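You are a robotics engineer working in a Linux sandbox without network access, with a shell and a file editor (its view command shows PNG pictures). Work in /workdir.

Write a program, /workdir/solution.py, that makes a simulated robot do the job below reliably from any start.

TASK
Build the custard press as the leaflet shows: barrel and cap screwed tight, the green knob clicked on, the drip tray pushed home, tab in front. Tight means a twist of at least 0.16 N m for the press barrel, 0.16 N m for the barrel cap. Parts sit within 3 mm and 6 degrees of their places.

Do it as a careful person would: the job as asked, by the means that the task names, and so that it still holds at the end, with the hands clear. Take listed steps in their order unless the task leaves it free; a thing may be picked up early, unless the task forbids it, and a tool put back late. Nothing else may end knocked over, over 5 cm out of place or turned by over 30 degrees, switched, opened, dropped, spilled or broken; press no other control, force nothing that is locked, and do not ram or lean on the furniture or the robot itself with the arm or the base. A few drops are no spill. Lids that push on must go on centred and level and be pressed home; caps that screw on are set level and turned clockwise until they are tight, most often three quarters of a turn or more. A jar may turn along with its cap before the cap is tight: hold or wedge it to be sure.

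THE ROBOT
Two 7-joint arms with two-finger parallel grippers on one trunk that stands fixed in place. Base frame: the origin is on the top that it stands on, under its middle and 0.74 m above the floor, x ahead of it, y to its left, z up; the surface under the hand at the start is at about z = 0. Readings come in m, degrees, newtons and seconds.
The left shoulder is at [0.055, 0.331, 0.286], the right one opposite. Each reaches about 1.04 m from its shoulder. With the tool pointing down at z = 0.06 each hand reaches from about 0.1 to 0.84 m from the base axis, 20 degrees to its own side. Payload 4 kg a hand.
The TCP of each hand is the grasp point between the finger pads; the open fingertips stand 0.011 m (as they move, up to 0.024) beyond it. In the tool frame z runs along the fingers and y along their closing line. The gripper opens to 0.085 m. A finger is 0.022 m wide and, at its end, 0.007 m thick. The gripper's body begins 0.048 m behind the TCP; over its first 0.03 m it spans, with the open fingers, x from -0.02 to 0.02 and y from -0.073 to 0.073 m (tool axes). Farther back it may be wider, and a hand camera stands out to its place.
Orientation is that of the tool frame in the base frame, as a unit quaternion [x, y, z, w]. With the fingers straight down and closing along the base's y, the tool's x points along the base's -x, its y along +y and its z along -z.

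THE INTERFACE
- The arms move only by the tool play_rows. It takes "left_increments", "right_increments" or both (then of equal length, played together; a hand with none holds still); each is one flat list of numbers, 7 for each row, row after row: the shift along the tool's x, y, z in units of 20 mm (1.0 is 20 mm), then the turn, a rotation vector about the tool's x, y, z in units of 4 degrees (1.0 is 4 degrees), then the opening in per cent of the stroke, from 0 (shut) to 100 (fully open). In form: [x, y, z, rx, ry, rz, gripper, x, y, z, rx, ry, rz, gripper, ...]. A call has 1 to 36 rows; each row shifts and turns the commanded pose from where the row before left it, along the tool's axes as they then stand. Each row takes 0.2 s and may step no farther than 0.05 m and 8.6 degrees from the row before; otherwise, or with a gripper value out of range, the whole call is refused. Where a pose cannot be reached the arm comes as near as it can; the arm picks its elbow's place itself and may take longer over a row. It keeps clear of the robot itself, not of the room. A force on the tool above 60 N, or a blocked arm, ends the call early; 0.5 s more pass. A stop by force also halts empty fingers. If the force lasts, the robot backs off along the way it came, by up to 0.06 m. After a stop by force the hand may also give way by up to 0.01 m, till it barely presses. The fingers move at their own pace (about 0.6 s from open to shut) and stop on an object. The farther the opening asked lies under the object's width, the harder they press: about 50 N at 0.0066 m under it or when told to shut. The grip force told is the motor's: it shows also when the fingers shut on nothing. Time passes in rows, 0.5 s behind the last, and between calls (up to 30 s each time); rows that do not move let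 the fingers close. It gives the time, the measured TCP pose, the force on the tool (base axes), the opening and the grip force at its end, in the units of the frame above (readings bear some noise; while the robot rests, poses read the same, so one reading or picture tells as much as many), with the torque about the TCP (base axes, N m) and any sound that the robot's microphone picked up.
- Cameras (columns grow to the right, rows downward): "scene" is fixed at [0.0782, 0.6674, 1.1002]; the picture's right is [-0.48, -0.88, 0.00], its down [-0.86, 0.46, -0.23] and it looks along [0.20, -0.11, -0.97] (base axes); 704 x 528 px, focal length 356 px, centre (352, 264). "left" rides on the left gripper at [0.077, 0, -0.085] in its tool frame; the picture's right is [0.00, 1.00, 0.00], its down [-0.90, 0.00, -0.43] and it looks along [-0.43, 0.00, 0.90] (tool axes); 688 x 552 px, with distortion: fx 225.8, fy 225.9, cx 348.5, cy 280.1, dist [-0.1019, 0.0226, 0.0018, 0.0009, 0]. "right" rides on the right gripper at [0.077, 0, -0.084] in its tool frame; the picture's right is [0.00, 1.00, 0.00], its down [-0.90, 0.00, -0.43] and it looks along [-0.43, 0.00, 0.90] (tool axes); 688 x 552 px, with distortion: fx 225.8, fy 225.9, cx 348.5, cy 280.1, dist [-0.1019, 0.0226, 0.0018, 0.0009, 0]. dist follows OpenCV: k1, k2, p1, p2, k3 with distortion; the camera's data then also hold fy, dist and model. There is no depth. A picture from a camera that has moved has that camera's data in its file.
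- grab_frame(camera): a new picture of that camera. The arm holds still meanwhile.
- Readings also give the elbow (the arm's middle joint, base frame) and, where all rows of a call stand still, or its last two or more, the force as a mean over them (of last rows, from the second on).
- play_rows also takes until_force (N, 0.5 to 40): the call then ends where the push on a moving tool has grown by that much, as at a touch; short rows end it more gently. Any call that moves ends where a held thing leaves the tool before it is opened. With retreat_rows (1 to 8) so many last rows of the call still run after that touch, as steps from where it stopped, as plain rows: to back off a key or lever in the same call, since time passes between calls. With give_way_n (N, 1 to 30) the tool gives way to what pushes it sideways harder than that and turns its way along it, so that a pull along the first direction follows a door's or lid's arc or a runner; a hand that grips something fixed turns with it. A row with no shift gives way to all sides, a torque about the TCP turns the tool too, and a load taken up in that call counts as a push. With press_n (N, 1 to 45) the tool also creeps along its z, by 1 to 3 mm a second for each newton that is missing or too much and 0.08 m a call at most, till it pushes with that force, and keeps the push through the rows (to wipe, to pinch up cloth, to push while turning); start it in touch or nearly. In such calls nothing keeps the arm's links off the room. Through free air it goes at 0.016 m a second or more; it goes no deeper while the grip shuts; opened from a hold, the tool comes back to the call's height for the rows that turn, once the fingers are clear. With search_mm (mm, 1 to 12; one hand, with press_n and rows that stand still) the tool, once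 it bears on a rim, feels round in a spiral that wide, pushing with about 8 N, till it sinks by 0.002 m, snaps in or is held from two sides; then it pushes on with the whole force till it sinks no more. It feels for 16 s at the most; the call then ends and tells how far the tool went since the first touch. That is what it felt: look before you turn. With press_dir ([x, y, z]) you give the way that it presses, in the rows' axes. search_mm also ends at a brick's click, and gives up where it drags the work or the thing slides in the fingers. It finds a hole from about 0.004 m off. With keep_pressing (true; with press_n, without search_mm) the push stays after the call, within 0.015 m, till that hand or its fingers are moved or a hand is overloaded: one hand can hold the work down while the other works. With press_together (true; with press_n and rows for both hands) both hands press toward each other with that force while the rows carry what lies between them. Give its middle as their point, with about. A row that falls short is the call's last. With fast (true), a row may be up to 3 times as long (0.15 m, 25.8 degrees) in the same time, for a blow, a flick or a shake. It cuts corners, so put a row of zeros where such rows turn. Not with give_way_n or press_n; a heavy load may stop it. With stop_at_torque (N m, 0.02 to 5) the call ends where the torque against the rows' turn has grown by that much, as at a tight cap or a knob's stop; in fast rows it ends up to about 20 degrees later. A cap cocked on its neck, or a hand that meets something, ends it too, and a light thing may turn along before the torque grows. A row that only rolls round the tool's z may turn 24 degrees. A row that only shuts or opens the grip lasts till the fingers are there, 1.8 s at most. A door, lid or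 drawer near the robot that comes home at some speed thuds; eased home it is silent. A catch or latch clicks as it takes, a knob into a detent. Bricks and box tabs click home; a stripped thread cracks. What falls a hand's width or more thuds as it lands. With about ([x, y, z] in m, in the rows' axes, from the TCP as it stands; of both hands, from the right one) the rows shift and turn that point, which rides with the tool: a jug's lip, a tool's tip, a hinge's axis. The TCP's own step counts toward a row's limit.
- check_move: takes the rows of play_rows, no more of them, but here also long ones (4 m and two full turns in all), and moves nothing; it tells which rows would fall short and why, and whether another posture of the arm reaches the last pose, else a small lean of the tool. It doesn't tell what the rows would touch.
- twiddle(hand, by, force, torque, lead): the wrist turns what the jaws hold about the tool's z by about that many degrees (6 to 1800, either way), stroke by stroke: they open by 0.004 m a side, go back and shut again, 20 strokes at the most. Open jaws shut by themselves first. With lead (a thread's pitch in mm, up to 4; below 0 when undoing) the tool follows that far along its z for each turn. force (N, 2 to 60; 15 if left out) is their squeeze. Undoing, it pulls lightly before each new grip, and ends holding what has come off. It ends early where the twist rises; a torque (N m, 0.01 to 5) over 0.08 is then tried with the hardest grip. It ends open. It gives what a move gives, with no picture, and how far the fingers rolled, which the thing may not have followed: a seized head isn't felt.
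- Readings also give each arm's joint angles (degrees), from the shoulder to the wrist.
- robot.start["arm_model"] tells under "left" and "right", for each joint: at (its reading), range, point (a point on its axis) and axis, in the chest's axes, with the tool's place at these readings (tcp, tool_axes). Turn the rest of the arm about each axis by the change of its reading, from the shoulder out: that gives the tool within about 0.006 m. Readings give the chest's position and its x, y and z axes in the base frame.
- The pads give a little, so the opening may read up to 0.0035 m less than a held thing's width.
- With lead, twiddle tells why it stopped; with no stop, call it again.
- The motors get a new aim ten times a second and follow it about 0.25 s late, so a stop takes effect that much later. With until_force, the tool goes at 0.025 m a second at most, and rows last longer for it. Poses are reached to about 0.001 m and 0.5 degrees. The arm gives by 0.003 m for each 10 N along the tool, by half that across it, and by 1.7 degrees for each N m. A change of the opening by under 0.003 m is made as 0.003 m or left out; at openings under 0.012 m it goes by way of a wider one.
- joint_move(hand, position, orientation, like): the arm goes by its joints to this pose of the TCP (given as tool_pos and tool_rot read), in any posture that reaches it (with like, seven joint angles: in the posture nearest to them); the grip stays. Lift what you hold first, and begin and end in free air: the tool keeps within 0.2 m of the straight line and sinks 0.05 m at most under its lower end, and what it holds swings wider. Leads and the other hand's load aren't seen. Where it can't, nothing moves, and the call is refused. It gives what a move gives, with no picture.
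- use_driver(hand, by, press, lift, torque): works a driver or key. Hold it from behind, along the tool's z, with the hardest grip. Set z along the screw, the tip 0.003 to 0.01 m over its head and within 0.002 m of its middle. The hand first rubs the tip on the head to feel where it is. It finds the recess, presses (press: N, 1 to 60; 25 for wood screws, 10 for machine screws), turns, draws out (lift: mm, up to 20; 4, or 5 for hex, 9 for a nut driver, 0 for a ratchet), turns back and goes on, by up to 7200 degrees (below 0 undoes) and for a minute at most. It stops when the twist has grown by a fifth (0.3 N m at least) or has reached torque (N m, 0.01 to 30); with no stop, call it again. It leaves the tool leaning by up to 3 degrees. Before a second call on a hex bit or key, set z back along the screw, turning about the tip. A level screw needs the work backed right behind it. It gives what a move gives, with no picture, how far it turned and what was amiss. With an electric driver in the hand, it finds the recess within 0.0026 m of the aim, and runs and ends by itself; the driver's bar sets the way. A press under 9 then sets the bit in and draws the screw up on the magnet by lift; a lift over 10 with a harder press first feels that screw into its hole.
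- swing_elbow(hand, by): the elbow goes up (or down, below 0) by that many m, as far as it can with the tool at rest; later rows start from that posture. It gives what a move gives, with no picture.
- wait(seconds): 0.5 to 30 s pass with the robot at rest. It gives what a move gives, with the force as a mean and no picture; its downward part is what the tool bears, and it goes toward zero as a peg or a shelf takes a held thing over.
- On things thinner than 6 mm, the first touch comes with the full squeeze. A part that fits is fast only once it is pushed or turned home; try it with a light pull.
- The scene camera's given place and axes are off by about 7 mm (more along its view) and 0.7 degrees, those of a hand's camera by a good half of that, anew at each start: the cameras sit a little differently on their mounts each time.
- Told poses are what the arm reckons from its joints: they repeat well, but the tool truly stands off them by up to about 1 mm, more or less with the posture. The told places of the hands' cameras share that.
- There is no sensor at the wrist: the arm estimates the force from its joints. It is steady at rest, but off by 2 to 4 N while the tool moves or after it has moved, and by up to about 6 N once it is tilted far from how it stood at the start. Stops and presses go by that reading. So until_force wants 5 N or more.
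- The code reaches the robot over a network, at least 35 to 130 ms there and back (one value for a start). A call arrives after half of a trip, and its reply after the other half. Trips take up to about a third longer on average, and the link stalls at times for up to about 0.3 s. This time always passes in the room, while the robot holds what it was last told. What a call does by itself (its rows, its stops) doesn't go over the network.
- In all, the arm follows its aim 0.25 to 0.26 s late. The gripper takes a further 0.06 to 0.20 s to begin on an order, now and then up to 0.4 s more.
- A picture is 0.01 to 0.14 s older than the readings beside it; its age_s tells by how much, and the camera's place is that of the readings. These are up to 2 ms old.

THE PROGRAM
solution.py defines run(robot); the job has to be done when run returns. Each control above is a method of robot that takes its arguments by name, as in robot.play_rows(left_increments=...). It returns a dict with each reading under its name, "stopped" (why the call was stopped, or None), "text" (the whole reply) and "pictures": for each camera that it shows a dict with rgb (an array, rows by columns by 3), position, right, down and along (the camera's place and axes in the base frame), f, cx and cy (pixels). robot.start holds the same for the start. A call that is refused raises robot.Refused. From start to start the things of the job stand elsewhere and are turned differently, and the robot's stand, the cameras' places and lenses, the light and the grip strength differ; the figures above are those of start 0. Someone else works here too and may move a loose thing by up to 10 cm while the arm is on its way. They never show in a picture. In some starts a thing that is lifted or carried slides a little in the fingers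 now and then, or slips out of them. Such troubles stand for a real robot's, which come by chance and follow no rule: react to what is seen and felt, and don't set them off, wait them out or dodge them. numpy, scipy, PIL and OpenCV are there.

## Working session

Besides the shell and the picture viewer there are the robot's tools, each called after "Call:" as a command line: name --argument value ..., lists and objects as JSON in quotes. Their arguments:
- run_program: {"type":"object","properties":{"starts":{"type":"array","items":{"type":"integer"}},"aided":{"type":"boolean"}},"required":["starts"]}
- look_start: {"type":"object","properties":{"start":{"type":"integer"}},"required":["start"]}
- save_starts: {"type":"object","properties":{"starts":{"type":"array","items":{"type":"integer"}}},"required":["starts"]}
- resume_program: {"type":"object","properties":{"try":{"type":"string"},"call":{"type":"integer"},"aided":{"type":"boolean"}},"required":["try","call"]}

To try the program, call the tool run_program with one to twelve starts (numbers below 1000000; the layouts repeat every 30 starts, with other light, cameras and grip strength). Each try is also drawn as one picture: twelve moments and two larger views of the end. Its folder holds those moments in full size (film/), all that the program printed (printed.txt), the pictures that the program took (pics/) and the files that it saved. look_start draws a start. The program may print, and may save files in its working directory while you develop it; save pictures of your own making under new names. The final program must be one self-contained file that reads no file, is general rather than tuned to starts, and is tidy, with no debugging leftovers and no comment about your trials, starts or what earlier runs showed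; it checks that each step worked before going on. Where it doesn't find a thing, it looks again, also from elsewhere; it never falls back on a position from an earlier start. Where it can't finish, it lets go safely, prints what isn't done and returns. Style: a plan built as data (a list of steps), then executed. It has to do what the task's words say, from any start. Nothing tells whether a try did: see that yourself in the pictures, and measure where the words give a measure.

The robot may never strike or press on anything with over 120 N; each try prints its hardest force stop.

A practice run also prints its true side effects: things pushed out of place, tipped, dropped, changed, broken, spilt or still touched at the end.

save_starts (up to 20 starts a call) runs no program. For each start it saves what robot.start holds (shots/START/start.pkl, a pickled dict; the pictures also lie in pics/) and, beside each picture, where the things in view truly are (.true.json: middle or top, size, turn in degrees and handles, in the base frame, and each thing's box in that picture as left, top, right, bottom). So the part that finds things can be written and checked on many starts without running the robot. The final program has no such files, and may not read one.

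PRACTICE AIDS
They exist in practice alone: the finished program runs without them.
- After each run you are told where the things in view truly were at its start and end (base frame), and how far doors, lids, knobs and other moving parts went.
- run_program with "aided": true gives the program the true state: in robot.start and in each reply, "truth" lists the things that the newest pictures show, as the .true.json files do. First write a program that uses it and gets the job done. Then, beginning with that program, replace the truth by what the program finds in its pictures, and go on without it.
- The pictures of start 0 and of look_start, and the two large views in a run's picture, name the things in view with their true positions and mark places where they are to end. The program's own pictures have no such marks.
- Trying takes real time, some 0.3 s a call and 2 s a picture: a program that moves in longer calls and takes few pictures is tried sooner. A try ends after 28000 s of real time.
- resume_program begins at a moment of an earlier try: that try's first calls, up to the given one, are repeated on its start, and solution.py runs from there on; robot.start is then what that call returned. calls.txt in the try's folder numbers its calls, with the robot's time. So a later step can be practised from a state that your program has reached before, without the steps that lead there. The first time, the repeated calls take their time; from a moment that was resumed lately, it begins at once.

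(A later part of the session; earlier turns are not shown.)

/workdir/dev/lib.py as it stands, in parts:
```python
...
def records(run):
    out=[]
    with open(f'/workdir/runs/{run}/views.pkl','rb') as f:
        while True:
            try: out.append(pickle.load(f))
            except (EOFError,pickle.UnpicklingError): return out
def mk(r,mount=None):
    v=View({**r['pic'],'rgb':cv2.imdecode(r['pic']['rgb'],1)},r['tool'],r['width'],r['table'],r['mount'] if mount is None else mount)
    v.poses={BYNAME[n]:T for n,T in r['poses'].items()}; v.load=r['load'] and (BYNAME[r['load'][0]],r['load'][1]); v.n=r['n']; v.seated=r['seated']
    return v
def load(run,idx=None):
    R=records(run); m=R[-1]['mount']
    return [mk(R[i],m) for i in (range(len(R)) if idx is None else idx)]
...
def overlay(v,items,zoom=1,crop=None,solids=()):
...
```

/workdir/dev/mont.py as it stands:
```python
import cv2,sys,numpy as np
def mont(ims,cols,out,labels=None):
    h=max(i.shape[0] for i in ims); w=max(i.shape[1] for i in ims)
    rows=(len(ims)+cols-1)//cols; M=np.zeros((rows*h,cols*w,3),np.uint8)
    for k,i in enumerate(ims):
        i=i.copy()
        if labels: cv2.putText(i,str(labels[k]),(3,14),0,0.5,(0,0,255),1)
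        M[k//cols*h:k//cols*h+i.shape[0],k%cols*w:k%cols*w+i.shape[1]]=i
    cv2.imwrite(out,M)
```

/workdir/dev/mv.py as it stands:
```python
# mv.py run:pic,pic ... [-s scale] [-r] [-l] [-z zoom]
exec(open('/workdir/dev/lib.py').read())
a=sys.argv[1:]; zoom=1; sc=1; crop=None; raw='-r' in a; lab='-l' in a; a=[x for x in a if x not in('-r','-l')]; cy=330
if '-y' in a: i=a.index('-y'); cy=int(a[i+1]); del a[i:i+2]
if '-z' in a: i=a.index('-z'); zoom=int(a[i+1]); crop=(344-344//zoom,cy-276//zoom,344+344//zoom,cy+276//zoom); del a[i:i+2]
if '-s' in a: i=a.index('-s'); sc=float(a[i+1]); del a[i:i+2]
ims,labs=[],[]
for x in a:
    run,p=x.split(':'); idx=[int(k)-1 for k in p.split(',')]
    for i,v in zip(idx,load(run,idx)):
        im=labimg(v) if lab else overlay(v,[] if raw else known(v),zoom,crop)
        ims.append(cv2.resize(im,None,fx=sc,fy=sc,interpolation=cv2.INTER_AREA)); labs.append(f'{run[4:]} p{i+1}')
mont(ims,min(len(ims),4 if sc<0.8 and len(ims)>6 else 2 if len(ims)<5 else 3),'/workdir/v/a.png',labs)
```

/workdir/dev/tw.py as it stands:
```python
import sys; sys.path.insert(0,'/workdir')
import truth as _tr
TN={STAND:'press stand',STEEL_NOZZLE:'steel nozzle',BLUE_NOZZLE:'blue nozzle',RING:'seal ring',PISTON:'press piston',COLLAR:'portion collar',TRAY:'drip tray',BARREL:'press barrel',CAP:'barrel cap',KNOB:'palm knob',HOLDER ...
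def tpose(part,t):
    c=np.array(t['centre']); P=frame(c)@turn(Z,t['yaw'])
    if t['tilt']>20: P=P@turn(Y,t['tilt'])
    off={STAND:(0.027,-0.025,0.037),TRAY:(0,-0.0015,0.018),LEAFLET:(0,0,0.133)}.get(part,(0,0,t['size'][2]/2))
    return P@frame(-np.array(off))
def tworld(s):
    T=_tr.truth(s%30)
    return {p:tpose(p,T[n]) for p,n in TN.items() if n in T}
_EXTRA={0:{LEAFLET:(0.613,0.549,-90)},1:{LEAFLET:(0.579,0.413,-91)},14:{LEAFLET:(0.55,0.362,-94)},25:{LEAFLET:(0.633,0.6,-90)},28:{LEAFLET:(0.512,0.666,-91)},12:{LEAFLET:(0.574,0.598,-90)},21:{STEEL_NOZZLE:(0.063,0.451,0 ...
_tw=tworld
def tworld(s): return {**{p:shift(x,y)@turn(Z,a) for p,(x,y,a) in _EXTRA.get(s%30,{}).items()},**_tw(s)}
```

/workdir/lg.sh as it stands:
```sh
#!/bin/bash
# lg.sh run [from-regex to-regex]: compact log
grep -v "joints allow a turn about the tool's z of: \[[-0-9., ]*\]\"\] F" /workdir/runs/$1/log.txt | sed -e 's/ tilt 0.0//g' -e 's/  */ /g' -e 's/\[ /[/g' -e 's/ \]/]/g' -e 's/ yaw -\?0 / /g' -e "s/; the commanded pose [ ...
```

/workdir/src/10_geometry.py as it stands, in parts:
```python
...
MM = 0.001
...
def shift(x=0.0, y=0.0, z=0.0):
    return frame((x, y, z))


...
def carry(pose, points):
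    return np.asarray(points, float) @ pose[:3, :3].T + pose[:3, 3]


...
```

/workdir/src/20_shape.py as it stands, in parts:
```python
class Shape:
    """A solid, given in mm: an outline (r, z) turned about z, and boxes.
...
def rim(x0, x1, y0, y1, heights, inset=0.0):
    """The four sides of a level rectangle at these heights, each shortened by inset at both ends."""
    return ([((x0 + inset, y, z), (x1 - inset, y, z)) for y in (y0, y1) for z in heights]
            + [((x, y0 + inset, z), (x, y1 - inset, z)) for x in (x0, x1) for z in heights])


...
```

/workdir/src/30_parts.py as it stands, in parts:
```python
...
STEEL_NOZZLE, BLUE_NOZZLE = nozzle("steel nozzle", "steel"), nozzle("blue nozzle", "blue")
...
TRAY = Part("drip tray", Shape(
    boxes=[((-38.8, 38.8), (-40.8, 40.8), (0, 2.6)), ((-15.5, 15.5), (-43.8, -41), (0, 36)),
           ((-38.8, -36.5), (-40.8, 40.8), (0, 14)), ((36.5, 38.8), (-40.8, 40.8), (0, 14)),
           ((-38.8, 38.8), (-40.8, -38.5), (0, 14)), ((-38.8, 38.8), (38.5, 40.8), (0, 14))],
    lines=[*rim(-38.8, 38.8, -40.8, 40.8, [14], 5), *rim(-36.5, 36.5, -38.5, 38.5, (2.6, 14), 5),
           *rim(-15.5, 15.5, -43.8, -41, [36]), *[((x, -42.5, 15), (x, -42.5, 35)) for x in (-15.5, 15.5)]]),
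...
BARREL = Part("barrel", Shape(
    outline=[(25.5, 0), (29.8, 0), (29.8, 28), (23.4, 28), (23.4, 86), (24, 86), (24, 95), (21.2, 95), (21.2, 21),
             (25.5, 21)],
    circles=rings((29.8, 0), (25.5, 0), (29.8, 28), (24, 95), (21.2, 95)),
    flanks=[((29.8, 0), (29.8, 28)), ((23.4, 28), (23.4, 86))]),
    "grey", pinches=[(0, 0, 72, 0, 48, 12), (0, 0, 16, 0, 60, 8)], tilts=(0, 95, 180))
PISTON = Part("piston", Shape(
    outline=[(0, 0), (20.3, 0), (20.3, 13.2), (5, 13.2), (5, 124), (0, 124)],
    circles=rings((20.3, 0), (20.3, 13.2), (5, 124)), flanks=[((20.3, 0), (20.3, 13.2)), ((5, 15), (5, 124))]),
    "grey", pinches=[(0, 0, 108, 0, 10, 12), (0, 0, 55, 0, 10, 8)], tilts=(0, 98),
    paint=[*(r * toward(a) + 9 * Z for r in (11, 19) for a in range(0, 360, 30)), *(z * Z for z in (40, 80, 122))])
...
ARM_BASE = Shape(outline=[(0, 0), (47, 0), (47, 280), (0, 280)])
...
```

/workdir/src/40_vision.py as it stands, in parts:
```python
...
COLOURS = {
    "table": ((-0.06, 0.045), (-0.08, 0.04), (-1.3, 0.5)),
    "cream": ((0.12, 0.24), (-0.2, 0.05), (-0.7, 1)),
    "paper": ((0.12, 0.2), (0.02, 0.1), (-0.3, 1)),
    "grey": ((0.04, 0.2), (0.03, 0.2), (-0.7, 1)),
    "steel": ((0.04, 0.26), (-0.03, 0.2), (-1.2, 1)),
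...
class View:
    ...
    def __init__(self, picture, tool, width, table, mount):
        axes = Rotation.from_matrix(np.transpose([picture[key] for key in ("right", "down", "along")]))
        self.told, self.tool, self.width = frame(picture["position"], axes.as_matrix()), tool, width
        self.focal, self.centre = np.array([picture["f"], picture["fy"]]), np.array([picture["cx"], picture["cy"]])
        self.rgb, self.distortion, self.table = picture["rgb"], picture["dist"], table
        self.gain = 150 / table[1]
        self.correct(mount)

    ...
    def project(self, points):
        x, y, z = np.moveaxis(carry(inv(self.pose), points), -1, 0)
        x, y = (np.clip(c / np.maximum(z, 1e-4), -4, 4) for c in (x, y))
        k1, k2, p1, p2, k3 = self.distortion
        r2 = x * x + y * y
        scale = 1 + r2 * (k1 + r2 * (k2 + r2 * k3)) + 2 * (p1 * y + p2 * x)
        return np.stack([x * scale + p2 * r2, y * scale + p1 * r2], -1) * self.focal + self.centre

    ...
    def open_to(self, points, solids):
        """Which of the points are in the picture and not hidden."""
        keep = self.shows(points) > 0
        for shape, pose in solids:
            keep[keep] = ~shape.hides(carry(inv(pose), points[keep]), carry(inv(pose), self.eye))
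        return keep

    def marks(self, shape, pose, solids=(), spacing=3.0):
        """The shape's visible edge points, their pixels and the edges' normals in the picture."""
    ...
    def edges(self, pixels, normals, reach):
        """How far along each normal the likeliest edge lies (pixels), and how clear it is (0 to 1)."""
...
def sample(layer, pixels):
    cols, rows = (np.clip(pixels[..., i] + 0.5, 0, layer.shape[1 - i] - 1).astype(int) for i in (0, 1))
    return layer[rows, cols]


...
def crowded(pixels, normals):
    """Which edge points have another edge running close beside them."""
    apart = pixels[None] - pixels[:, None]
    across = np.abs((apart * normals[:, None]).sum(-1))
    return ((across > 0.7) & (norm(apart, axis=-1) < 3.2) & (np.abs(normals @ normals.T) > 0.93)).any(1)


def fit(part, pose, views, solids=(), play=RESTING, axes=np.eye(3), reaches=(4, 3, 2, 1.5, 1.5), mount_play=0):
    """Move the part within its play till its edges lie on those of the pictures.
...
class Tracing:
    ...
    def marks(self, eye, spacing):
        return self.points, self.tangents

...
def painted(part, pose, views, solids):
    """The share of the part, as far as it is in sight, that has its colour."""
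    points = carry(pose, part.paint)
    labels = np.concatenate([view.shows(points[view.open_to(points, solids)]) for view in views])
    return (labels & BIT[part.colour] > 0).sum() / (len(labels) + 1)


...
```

```bash
cd /workdir && python dev/mv.py 023_start14:30,31,32,33,34 023_start7:30,31,39,40 -s 0.7; sed -n '/^7[6-9] /,/^97 /p' runs/023_start14/joints.txt | sed 's/  */ /g'
```

```text
76 play_rows [-75 31 -33 125 32 32 112] [274.8 581.5 72.3] w 31.9 F [-0.3 1.3 -0.8] 
78 play_rows [-70 28 -32 131 33 28 105] [271.9 546.9 71.8] w 31.9 F [-1.6 12.1 0.9] 
79 play_rows [-71 29 -32 131 32 28 106] [269.1 541.4 70.9] w 31.9 F [-2.4 13.9 1.3] 
80 play_rows [-71 29 -32 131 32 28 106] [269.1 540.4 69.3] w 31.9 F [-1.7 12.7 2.4] 
81 play_rows [-70 29 -32 131 32 28 106] [268.6 540.1 69.3] w 31.9 F [-2.4 12.3 1.8] 
82 play_rows [-70 29 -32 132 33 28 105] [269.5 540.1 70. ] w 31.9 F [-4. 12.2 1.8] 
83 play_rows [-69 29 -32 132 33 27 105] [270.7 539.4 68.4] w 31.9 F [-0.4 1.7 -1.2] 
84 play_rows [-70 28 -32 132 33 28 106] [266.7 541.3 71.9] w 31.9 F [ 0.6 1.9 -2. ] 
85 play_rows [-69 29 -30 132 34 26 104] [267.1 540.7 63.5] w 31.9 F [-1. 0.9 0.2] 
86 play_rows [-70 29 -32 132 33 27 106] [271.1 540.4 67.5] w 31.9 F [-0.5 0.7 -1.3] 
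87 play_rows [-68 31 -30 132 35 25 104] [271.9 541.4 57.9] w 31.9 F [-0.4 1.8 3.4] 
88 play_rows [-68 31 -30 132 35 25 104] [271.9 541.4 57.7] w 45.1 F [-0.3 -0.1 0.1] 
89 play_rows [-78 23 -41 128 24 37 114] [271.4 540.8 116.7] w 45.1 F [-0.4 0. -1.6] 
90 play_rows [-51 28 6 115 -13 51 -19] [272. 571.6 105.2] w 0.0 F [-1.2 0.9 0.1] 
92 play_rows [-52 35 5 117 -15 43 -16] [271.9 571.2 54.9] w 0.0 F [-0.5 0.8 1.2] 
93 play_rows [-51 34 5 119 -15 41 -17] [271. 558.7 55.8] w 0.0 F [-0.1 0. -0.3] 
94 play_rows [-51 27 7 114 -13 53 -18] [272.1 574.2 114.7] w 0.0 F [-0.7 0.2 -0.6] 
95 play_rows [ -16 8 10 136 -3 36 -112] [283.9 424.9 138.9] w 85.1 F [0.5 0.8 0.3] 
97 play_rows [ 14 2 -16 136 29 45 -111] [303.9 309.8 180.5] w 85.1 F [-1.4 0.8 -1.1] 
```

View /workdir/v/a.png

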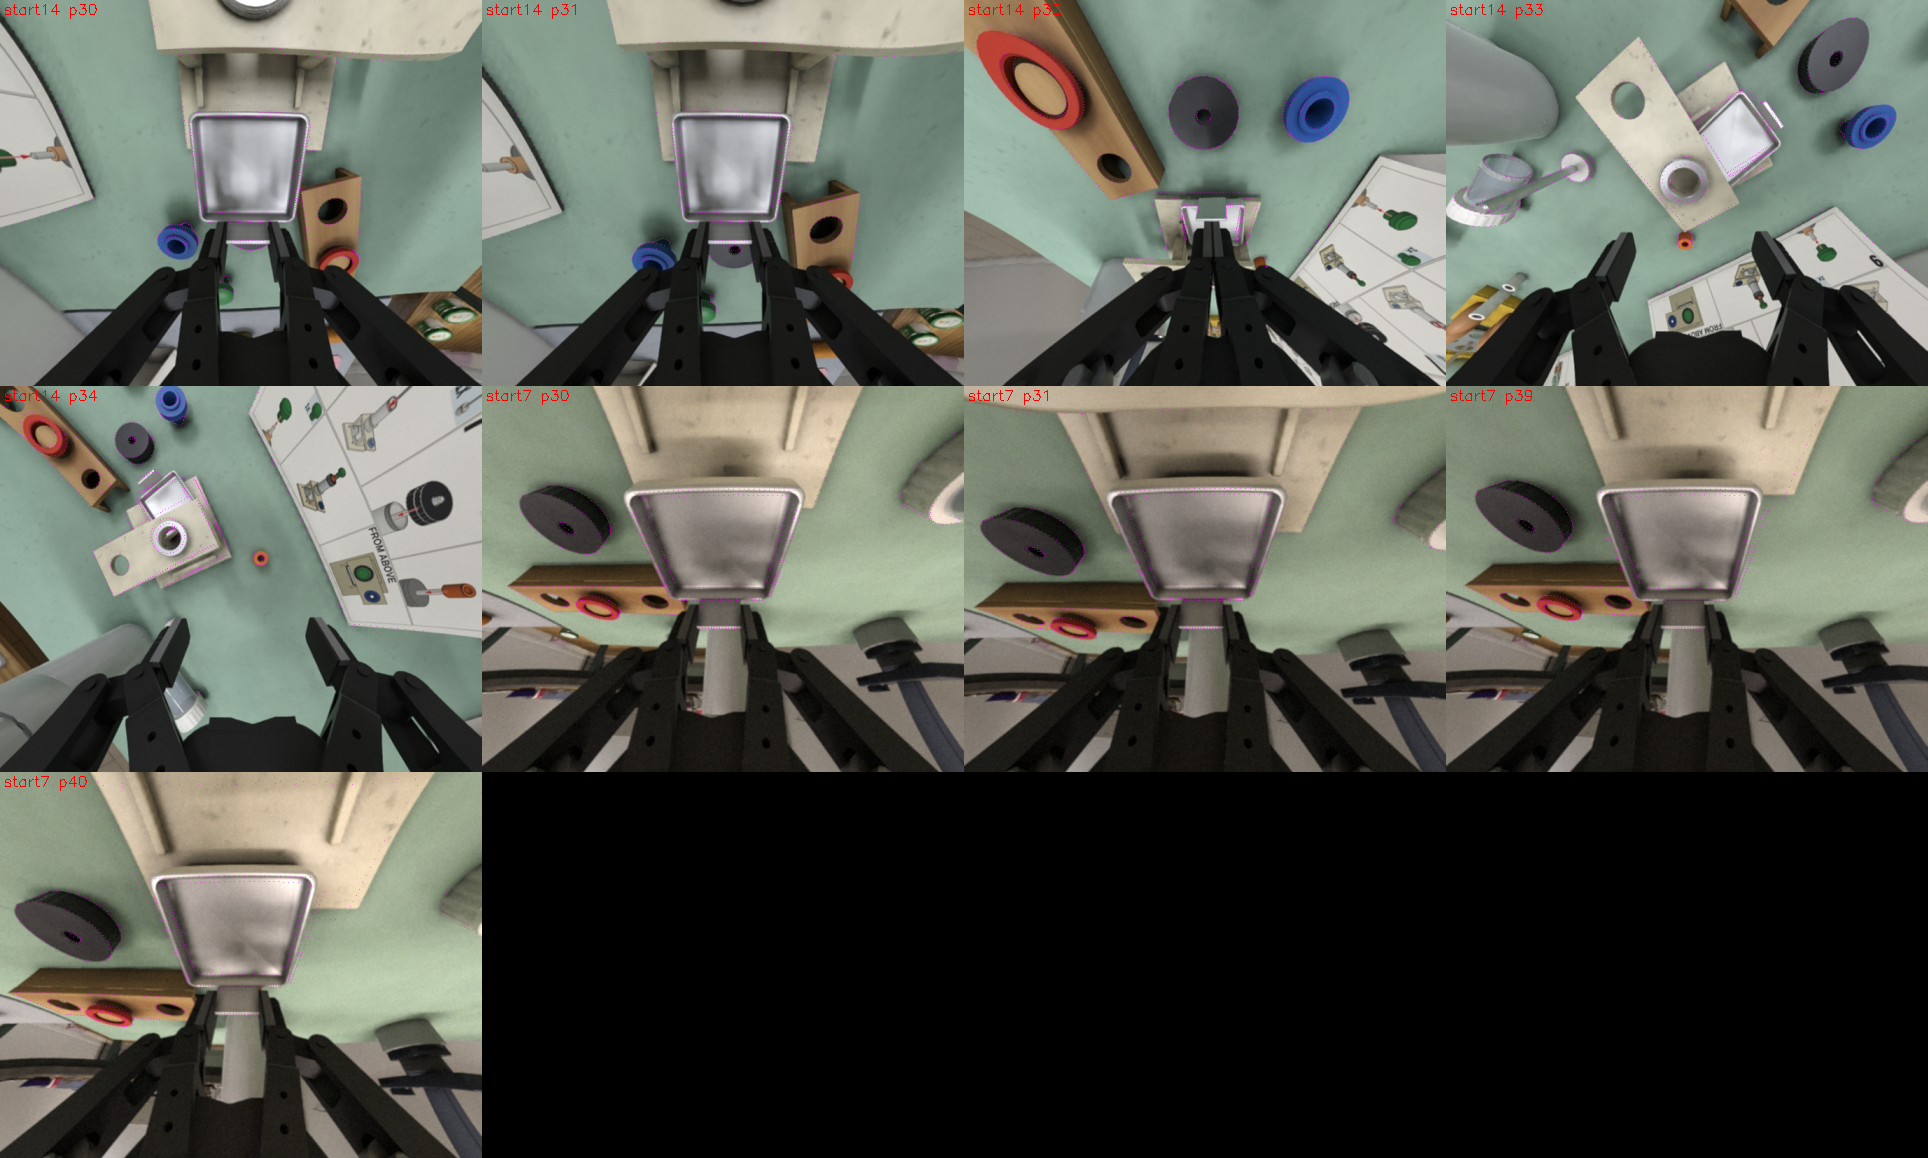

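```bash
cd /workdir && for s in 21 27; do echo "== $s"; ./lg.sh 023_start$s | sed -n '/assemble drip/,/assemble steel/p' | grep -v "sightings\|!! assemble\|!! pick\|!! insert\|\] find \|\] assemble\|\] recover\|confirm.*True\|\] pick\|\] insert drip tray$" | cut -c1-150 | head -34; done; cat dev/p1.py
```

```text
== 21
[35 p16 107s] locate drip tray -> True [249.4 142.9 0.] yaw -89
[45 p19 125s] grasp drip tray -> cost 1.9 lean 15/15 w 32.0 held [49.3 -0.3 33.1]
[47 p20 128s] inspect -> q 0.80 took [-0. 0.3 -0.] p-0.0 at [-139. -67. 29.4] tilt 0.1 ERR [2.7 -0.8 -1.2] tilt 0
[48 p20 132s] . play_rows {} ['stopped in row 16: the held thing left the tool'] F [-0.2 -0.7 -0.6]
[54 p22 140s] locate drip tray -> True [373.2 106.9 13.] yaw -6
[64 p25 154s] grasp drip tray -> cost 1.5 lean 0/0 w 0.0 held [-0.3 -42.8 45.8]
[66 p26 156s] inspect -> q 0.00 0.53 took [4.4 -0. 14.7] p8.8 at [-15.4 -123.1 28.7] tilt 8.8 ERR [7.2 10.7 -18.4] tilt 13
[68 p27 158s] !! inspect the drip tray is not as it was in the fingers
[74 p29 166s] locate drip tray -> True [373.2 120.7 13.] yaw -2
[84 p32 181s] grasp drip tray -> cost 1.5 lean 0/0 w 0.0 held [-0.2 -44.2 45.4]
[86 p33 183s] inspect -> q 0.07 0.61 took [2.5 0.1 17.4] p0.8 at [-16.4 -105.3 25.4] tilt 1.0 ERR [7. 0.8 -13.4] tilt 17
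[88 p34 186s] !! inspect the drip tray is not as it was in the fingers
[94 p36 194s] locate drip tray -> True [370.6 130.1 13.] yaw 3
[99 p38 204s] confirm drip tray -> False q 0.33 moved [0. 0.]
[99 p38 204s] !! grasp the drip tray is not between the fingers
[105 p40 214s] locate drip tray -> False 
[105 p40 214s] survey 
[129 p52 267s] locate drip tray -> True [369.7 124.8 13.] yaw 95
[134 p54 280s] confirm drip tray -> False q 0.26 moved [0. 0.]
[134 p54 280s] !! grasp the drip tray is not between the fingers
[139 p55 290s] . play_rows {} ['left hand out of reach, approached as far as the arm can: row 11 (row 11: joint 1 at its end (1 is at the shoulder); s
[140 p55 290s] . play_rows {} ['left hand out of reach, approached as far as the arm can: row 1 (row 1: joint 1 at its end (1 is at the shoulder); sho
[140 p55 290s] !! find the arm fell short
== 27
[43 p20 134s] locate drip tray -> True [197.4 296.7 0.] yaw -160
[53 p23 147s] grasp drip tray -> cost 4.3 lean 35/35 w 4.0 held [17.2 42.3 40.6]
[55 p24 149s] inspect -> q 0.87 took [-0.1 0.3 -0.1] p-0.0 at [68. -181.3 30.2] ERR [-1.6 1.1 0.9] tilt 0
[57 p25 151s] inspect -> q 0.71 took [0.4 -0.4 0.3] p-0.0 at [-0.5 -109.3 52.6] tilt 0.3 ERR [-1.3 -0.1 1.4] tilt 0
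[59 p26 154s] inspect -> q 0.72 took [0.1 0.1 0.] p0.0 at [-0.1 -101.4 29.4] tilt 0.2 ERR [-1.1 -0.2 1.5] tilt 0
[65 p26 161s] . play_rows {'until_force': 6} ["stopped in row 6: FORCE's line, as far along as the tool got"] F [-2.1 2.9 1.8]
[67 p26 164s] . play_rows {'until_force': 6} ["stopped in row 5: FORCE's line, as far along as the tool got"] F [-2. 1.5 0.8]
[69 p26 167s] . play_rows {'until_force': 6} ["stopped in row 6: FORCE's line, as far along as the tool got"] F [-3.4 1.8 1.3]
[71 p26 171s] set_down 
[73 p27 173s] inspect -> q 0.84 took [-0.4 0.1 -0.1] p0.1 at [67.8 -182.6 60.8] tilt 0.4 ERR [-2. 0.3 1.6] tilt 1
[76 p27 180s] . play_rows {'until_force': 6} ["stopped in row 7: FORCE's line, as far along as the tool got"] F [-1.6 1. 4.3]
[82 p29 188s] locate drip tray -> True [198.3 297.4 0.] yaw -158
[92 p32 201s] grasp drip tray -> cost 4.3 lean 35/35 w 4.0 held [16.3 42.1 40.]
[94 p33 203s] inspect -> q 0.83 took [0.2 0.1 0.1] p-0.1 at [65.7 -181.6 30.2] tilt 0.1 ERR [-1.9 -0.4 1.] tilt 0
[96 p34 205s] inspect -> q 0.62 0.67 took [0.1 -0.3 0.1] p0.0 at [0.6 -110.7 50.3] ERR [-1.8 0. 0.8] tilt 0
[98 p35 208s] inspect -> q 0.66 0.63 took [0. -0. 0.1] p0.0 at [-0.1 -102.9 27.] tilt 0.3 ERR [-1.4 0.3 1.] tilt 0
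[103 p35 216s] . play_rows {'until_force': 6} ["stopped in row 7: FORCE's line, as far along as the tool got"] F [-2.8 0.5 1.9]
[105 p35 219s] . play_rows {'until_force': 6} ["stopped in row 5: FORCE's line, as far along as the tool got"] F [0.3 0.1 -0.1]
[107 p35 222s] . play_rows {'until_force': 6} ["stopped in row 5: FORCE's line, as far along as the tool got"] F [-2. 0.4 1.8]
[109 p35 226s] set_down 
[111 p36 227s] inspect -> q 0.79 took [-0.1 0.3 -0.] p-0.0 at [79.4 -181.9 60.1] tilt 0.3 ERR [-1.3 -0.1 0.8] tilt 0
[114 p36 235s] . play_rows {'until_force': 6} ["stopped in row 8: FORCE's line, as far along as the tool got"] F [-2.3 1.2 3.3]
[120 p38 242s] locate drip tray -> True [200.5 297.1 0.] yaw -156
[130 p41 256s] grasp drip tray -> cost 4.3 lean 35/35 w 4.0 held [17.1 42.4 39.8]
[132 p42 258s] inspect -> q 0.87 took [0.2 -0.1 0.1] p-0.1 at [78.2 -180.5 30.4] tilt 0.3 ERR [-1.8 0. 0.7] tilt 0
[134 p43 259s] inspect -> q 0.61 0.63 took [0.1 0.1 -0.] p-0.1 at [-0.4 -110.3 50.4] tilt 0.3 ERR [-1.2 0.4 0.3] tilt 0
[136 p44 263s] inspect -> q 0.62 0.64 took [0.1 0.1 -0.] p-0.1 at [0.5 -102.7 26.3] tilt 0.4 ERR [-1.7 0.8 0.8] tilt 0
[141 p44 271s] . play_rows {'until_force': 6} ["stopped in row 7: FORCE's line, as far along as the tool got"] F [-2.3 -1.6 3.4]
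[143 p44 274s] . play_rows {'until_force': 6} ["stopped in row 6: FORCE's line, as far along as the tool got"] F [-2.3 1.3 3.8]
[143 p44 274s] insert drip tray -> [1.9 -61.5 13.] tilt 0.1
[155 p47 295s] check drip tray q 0.30 [0.4 -7. 10.8] q 0.46 [-0.4 -7.9 9.3] tilt 5.0 MB 220
[161 p49 304s] locate drip tray -> True [380.3 212.2 10.8] yaw -142
[171 p52 327s] check drip tray q 0.45 [-0.2 -6.3 9.] q 0.55 [-0.4 -7.6 9.1] tilt 4.4 MB 220
[177 p54 334s] locate drip tray -> False 
exec(open('/workdir/dev/lib.py').read())
SEAT={TRAY:(shift(0,-.025,.012),None,45),STEEL_NOZZLE:(shift(z=.052),.06,65),BLUE_NOZZLE:(shift(.086,0,.044),.06,65),RING:(shift(z=.0857),.05,35),BARREL:(shift(z=.0735),.05,25),PISTON:(shift(z=.088),.1,25),CAP:(shift(z=.158),.08,25),COLLAR:(shift(z=.170),.07,25),KNOB:(shift(z=.2),.05,25)}
class R: start=_tr.start(3)
L=Arm(Link(R),'left')
class NoC:
    def depth(s,c,r): return np.zeros(c.shape[:-2])
for s in range(int(sys.argv[1]),30,2):
    t=time.time(); W=tworld(s); P=Planner(L,W); P.clutter=NoC(); out=[]
    for part,(seat,up,steep) in SEAT.items():
        if part not in W: out.append('?'); continue
        T=W[STAND]@seat; g=Goal([T],shift(z=up) if up else frame(W[STAND][:3,:3]@[0,-.055,.03]),steep); w=P.transfer(part,W[part],g); tag=''
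        if not w: w=P.stopover(part,g); tag='*'
        if not w or tag or w.cost>4: out.append('%s%s %.1f/%d'%(tag,part.name[:8],w.cost,angle(w.grip.pose[:3,2],-Z)+.5) if w else part.name[:6].upper()+' NONE')
        W[part]=T
    print(s,' | '.join(out),'%.0fs'%(time.time()-t))
```

```bash
cd /workdir && python dev/mv.py 023_start16:23,24 023_start21:22,23,24,25,26,27 -s 0.6
```

```text
(no output)
```

View /workdir/v/a.png

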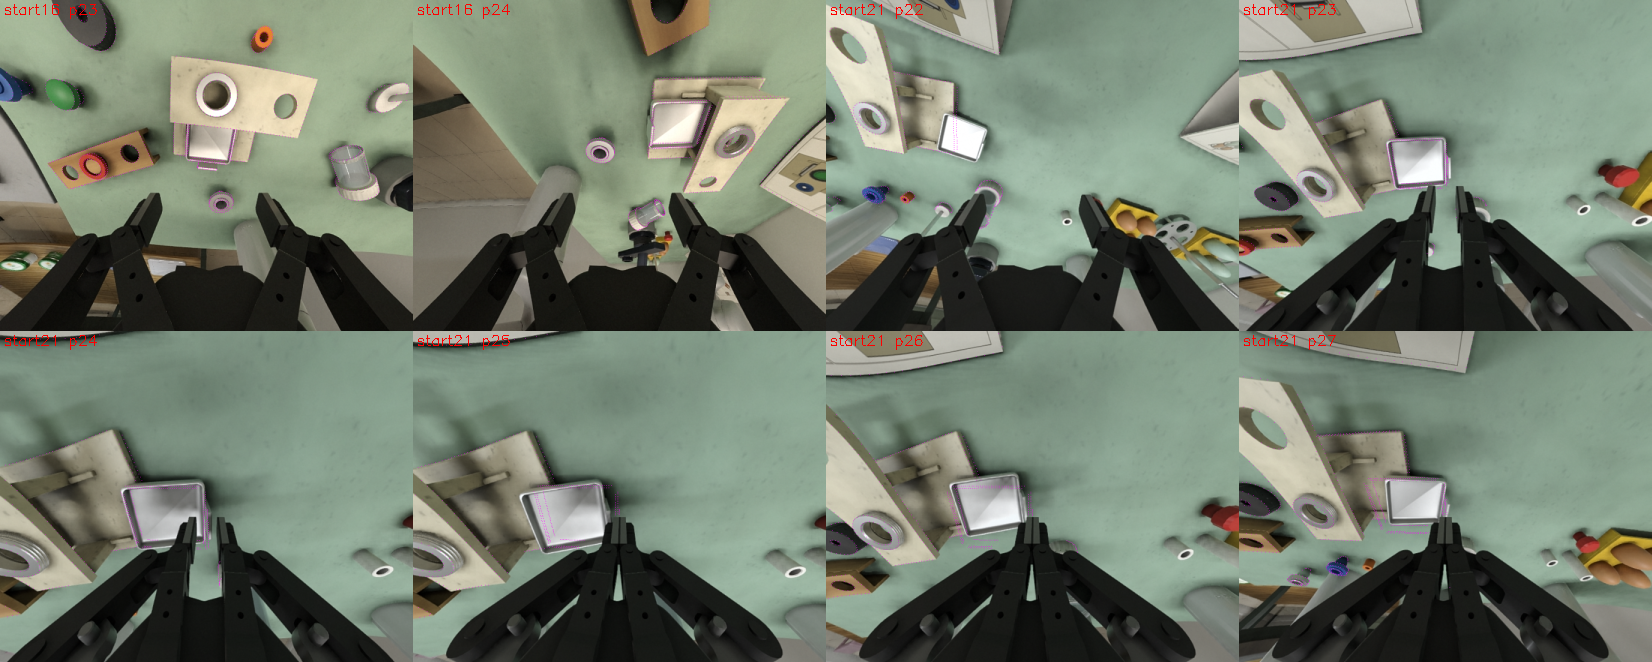

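```bash
cd /workdir && python - <<'E'
exec(open('/workdir/dev/lib.py').read())
ims=[]
for run,i in (('023_start14',28),('023_start7',28),('023_start27',23),('023_start18',16),('023_start16',16),('023_start21',16)):
    v=load(run,[i-1])[0]; T=v.poses[TRAY]
    c=v.project(carry(T,TRAY.shape.middle)); r=int(0.062*v.focal[0]/norm(v.eye-carry(T,TRAY.shape.middle))*1.25)
    x,y=int(np.clip(c[0],r,688-r)),int(np.clip(c[1],r,552-r))
    im=overlay(v,[(TRAY,T)],max(2,int(300/r)),(x-r,y-r,x+r,y+r)); ims.append(cv2.resize(im,(560,560),interpolation=cv2.INTER_AREA))
mont(ims,3,'/workdir/v/a.png',['']*6)
E
```

```text
(no output)
```

View /workdir/v/a.png

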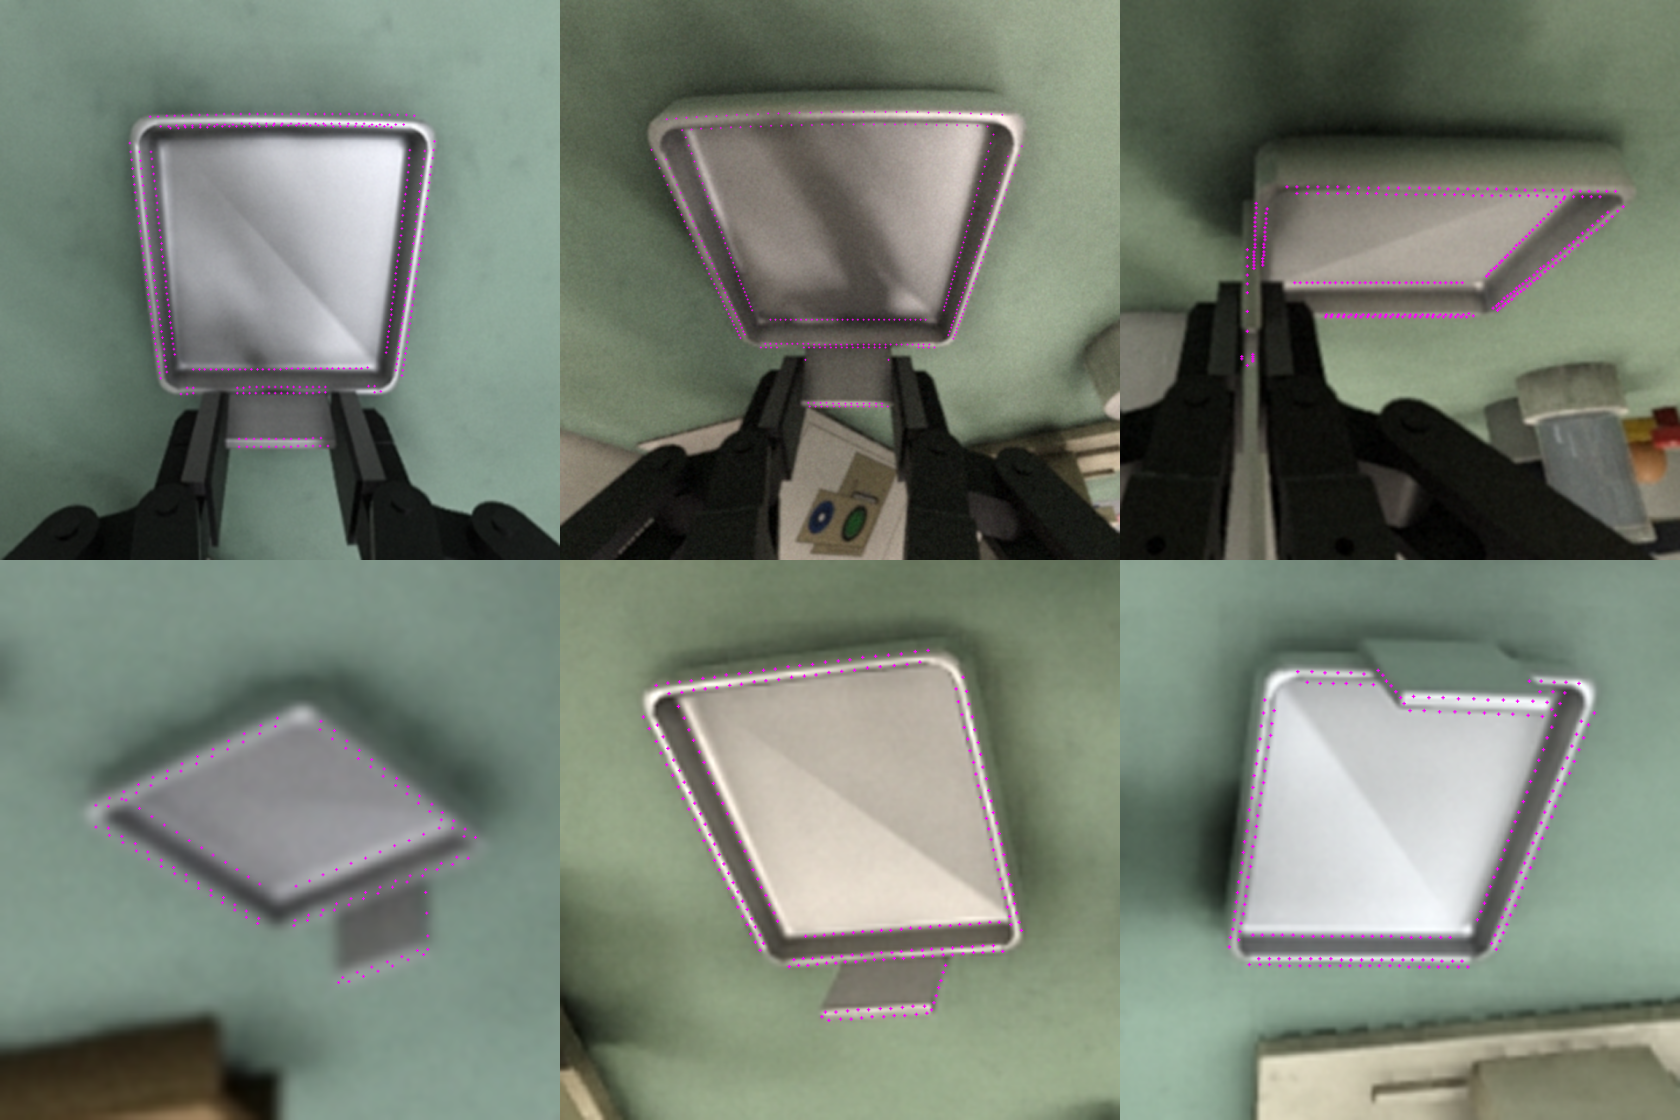

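```bash
cd /workdir && cat > dev/opt.py <<'E'
exec(open('/workdir/dev/lib.py').read())
def dataset(part,runs,maxd=0.33,per=7):
    out=[]
    for run in runs:
        R=records(run); s=int(run.split('start')[1]); T0=tworld(s).get(part); got=[]
        if T0 is None: continue
        m=R[min(len(R)-1,16)]['mount']
        for i,r in enumerate(R):
            T=r['poses'].get(part.name)
            if T is None or i<14: continue
            if norm(carry(T,part.shape.middle)-carry(T0,part.shape.middle))>0.012 and T0[2,2]>0.9 or T[2,3]>0.04: break
            if part.name in r['seated'] or r['load']: continue
            eye=np.array(r['pic']['position'])
            if norm(eye-carry(T,part.shape.middle))>maxd: continue
            v=mk(r,m); sol=[(q.shape,U) for q,U in v.poses.items() if q is not part]+[(ARM_BASE,shift(0.06,0.33))]
            if v.open_to(carry(T,part.paint),sol).mean()>0.75: got.append((v,T,sol))
            if len(got)>=per: break
        out+=got
    return out
def edge_stats(part,shape,data,poses):
    """mean edge score per view at fixed poses"""
    qs=[]
    for (v,_,sol),T in zip(data,poses):
        pts,px,n=v.marks(shape,T)
        if len(pts)<5: continue
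        off,cl=v.edges(px,n,1.5); al=1-0.8*crowded(px,n); qs.append(((cl*al)@np.exp(-off**2),al.sum()))
    return np.array(qs)
def refit(part,shape,data):
    p=copy.copy(part); p.shape=shape; p.colour='any'; return [fit(p,T,[v],sol) for v,T,sol in data]
RUNS=[os.path.basename(d) for d in sorted(glob.glob('/workdir/runs/02[1-9]_*'))]
E
cat > dev/o1.py <<'E'
exec(open('/workdir/dev/opt.py').read())
data=dataset(TRAY,RUNS,per=5); print(len(data))
B=TRAY.shape.boxes/MM
def lines(p,which):
    a1,z1,a2,z2,a3,z3,d,tz,y0,y1,tw,sy=p
    L=dict(o=rim(-a1,a1,-a1-d,a1+d,[z1],5),i=rim(-a2,a2,-a2-d,a2+d,[z2],5),f=rim(-a3,a3,-a3-d,a3+d,[z3],4),t=rim(-tw,tw,y0,y1,[tz]),s=[((x,sy,15),(x,sy,35)) for x in (-tw,tw)])
    return sum((L[k] for k in which),[])
def shape(p,which='oifts'):
    a1,z1,a2,z2,a3,z3,d,tz,y0,y1,tw,sy=p; z=min(z1,z2)
    return Shape(boxes=[((-a1,a1),(-a1-d,a1+d),(0,min(z3,2))),((-tw,tw),(y0,y1),(0,tz)),((-a1,-a2),(-a1-d,a1+d),(0,z)),((a2,a1),(-a1-d,a1+d),(0,z)),((-a1,a1),(-a1-d,-a2-d),(0,z)),((-a1,a1),(a2+d,a1+d),(0,z))],lines=lines(p,which))
p=np.array([38.8,14,36.5,14,36.5,2.6,2,36,-43.8,-41,15.5,-42.5]); grp='ooiiffotttts'
for it in range(3):
    S=refit(TRAY,shape(p),data); P=[s.pose for s in S]; print('q %.3f'%np.mean([s.quality for s in S]),np.percentile([s.quality for s in S],10).round(2),p,[k+' %.2f'%(lambda e:e[:,0].sum()/e[:,1].sum())(edge_stats(TRAY,shape(p,k),data,P)) for k in 'oifts'],flush=True)
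    for i in range(len(p)):
        def sc(x):
            q=p.copy(); q[i]=x; e=edge_stats(TRAY,shape(q,'oif' if i==6 else grp[i]),data,P); return e[:,0].sum()/e[:,1].sum()
        xs=p[i]+np.array([-1.2,-0.6,-0.3,0,0.3,0.6,1.2])*(1 if it<1 else 0.6); p[i]=xs[np.argmax([sc(x) for x in xs])]
for wh in ('oifts','ofts','ifts','fts'):
    S=refit(TRAY,shape(p,wh),data); print(wh,'q %.3f'%np.mean([s.quality for s in S]),np.percentile([s.quality for s in S],10).round(2))
print(p)
E
time python dev/o1.py
```

```text
63
q 0.601 0.48 [ 38.8  14.   36.5  14.   36.5   2.6   2.   36.  -43.8 -41.   15.5 -42.5] ['o 0.64', 'i 0.68', 'f 0.53', 't 0.71', 's 0.41']Traceback (most recent call last):
  File "/workdir/dev/o1.py", line 17, in <module>
    xs=p[i]+np.array([-1.2,-0.6,-0.3,0,0.3,0.6,1.2])*(1 if it<1 else 0.6); p[i]=xs[np.argmax([sc(x) for x in xs])]
                                                                                              ~~^^^
  File "/workdir/dev/o1.py", line 16, in sc
    q=p.copy(); q[i]=x; e=edge_stats(TRAY,shape(q,'oif' if i==6 else grp[i]),data,P); return e[:,0].sum()/e[:,1].sum()
                                                                                             ~^^^^^
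IndexError: too many indices for array: array is 1-dimensional, but 2 were indexed

real	0m19.741s
user	0m18.614s
sys	0m0.876s
```

```bash
cd /workdir && python - <<'E'
exec(open('/workdir/dev/opt.py').read())
data=dataset(BARREL,RUNS,per=4); print(len(data))
S=refit(BARREL,BARREL.shape,data); print(np.round([s.quality for s in S],2)*100); print(np.round([painted(BARREL,s.pose,[d[0]],d[2]) for s,d in zip(S,data)],2)*100)
ims=[]
for k in np.linspace(0,len(data)-1,8).astype(int):
    v,T=data[k][0],S[k].pose
    c=v.project(carry(T,BARREL.shape.middle)); r=int(0.062*v.focal[0]/norm(v.eye-carry(T,BARREL.shape.middle))*1.3)
    x,y=int(np.clip(c[0],r,688-r)),int(np.clip(c[1],r,552-r))
    im=overlay(v,[(BARREL,T)],max(2,int(300/r)),(x-r,y-r,x+r,y+r)); ims.append(cv2.resize(im,(400,400),interpolation=cv2.INTER_AREA))
mont(ims,4,'/workdir/v/a.png',['']*8)
E
```

```text
49
[61. 58. 51. 62. 65. 63. 64. 54. 64. 68. 51. 51. 55. 59. 53. 55. 51. 48. 58. 45. 52. 50. 43. 64. 56. 58. 62. 58. 48. 48. 48. 65. 69. 49. 54. 44. 40. 56. 57. 49. 63. 53.
 55. 52. 52. 45. 53. 50. 47.]
[86. 93. 75. 90. 93. 75. 62. 68. 67. 69. 59. 51. 67. 72. 57. 67. 57. 48. 70. 73. 64. 48. 60. 64. 82. 83. 74. 55. 51. 42. 44. 90. 76. 67. 80. 75. 81. 57. 62. 58. 55. 67.
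 65. 57. 56. 70. 54. 46. 62.]
```

View /workdir/v/a.png

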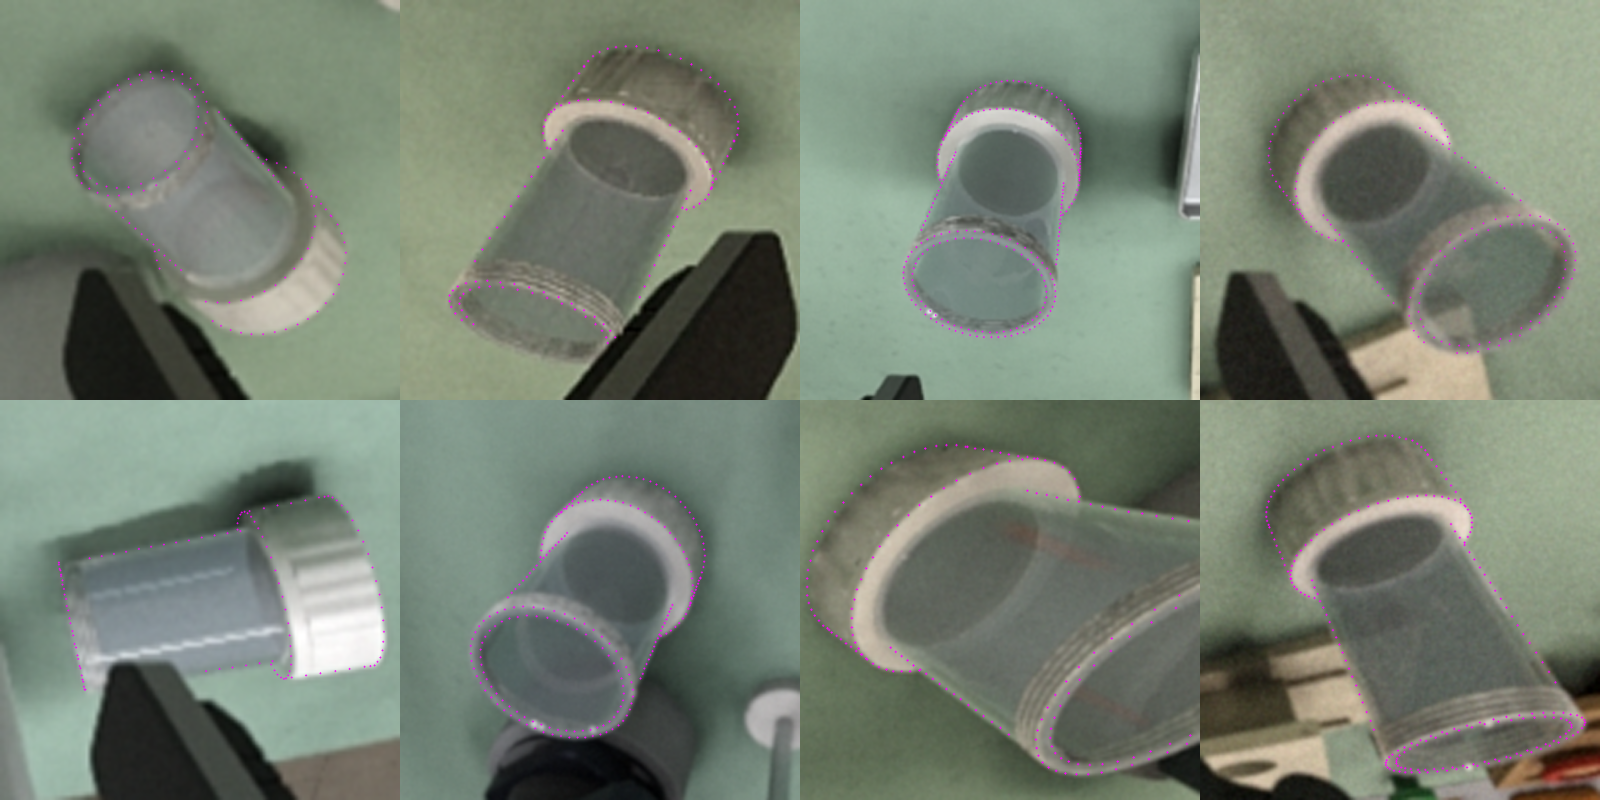

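```bash
cd /workdir && sed -i 's/    return np.array(qs)/    return np.array(qs+[(0,40)])/' dev/opt.py && (python dev/o1.py > v/o1.txt 2>&1 &) ; python - <<'E'
exec(open('/workdir/dev/opt.py').read())
for part in (BARREL,TRAY,PISTON,STEEL_NOZZLE):
    data=dataset(part,RUNS,per=3); fs=[]
    for v,T,sol in data:
        pts=carry(T,part.paint); k=v.open_to(pts,sol)
        logs=np.log((cv2.GaussianBlur(np.float32(v.rgb),(0,0),0.7)+4)/np.float32(v.table)); f=np.dstack([logs[...,0]-logs[...,1],logs[...,2]-logs[...,1],logs.mean(2)])
        fs.append(sample(f,v.project(pts[k])))
    def sh(c): return np.round(np.percentile([((f>=np.array(c)[:,0])&(f<=np.array(c)[:,1])).all(1).mean() for f in fs],[10,50]),2)*100
    A=np.vstack(fs); print(part.name,len(data),*[np.round(np.percentile(A[:,i],[5,25,50,75,95])*100).astype(int) for i in range(3)],'grey',sh(COLOURS['grey']),'steel',sh(COLOURS['steel']),'wide',sh(((0.025,0.26),(-0.03,0.22),(-1.3,1))))
E
sleep 100; cat v/o1.txt
```

```text
barrel 38 [-1  4  7 11 15] [-3  4  7  9 13] [-59 -32 -15   3  29] grey [42. 59.] steel [58. 71.] wide [65. 82.]
drip tray 39 [-3  5 13 14 15] [-3  3  9 11 13] [-59 -33  -7  23  46] grey [67. 74.] steel [68. 76.] wide [71. 79.]
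piston 39 [ 4 11 15 16 17] [-1  5  8  9 10] [-61 -13  18  31  40] grey [73. 81.] steel [88. 96.] wide [92. 96.]
steel nozzle 30 [-3  7 13 15 17] [-4  2  8 11 13] [-99 -40 -19  -1  24] grey [39. 70.] steel [53. 74.] wide [58. 78.]
63
q 0.601 0.48 [ 38.8  14.   36.5  14.   36.5   2.6   2.   36.  -43.8 -41.   15.5 -42.5] ['o 0.64', 'i 0.68', 'f 0.52', 't 0.67', 's 0.37']
q 0.645 0.57 [ 38.5  14.   36.5  14.3  37.1   2.    2.3  36.  -43.8 -41.   15.2 -41.3] ['o 0.71', 'i 0.70', 'f 0.69', 't 0.70', 's 0.39']
q 0.673 0.57 [ 38.3  14.   36.5  14.1  37.1   1.8   2.3  35.8 -43.8 -41.   15.4 -40.6] ['o 0.75', 'i 0.70', 'f 0.72', 't 0.72', 's 0.56']
oifts q 0.674 0.57
ofts q 0.722 0.57
ifts q 0.695 0.58
fts q 0.653 0.5
[ 38.3  14.   36.5  14.1  37.1   1.8   2.3  35.6 -43.8 -41.   15.4 -40.6]
```

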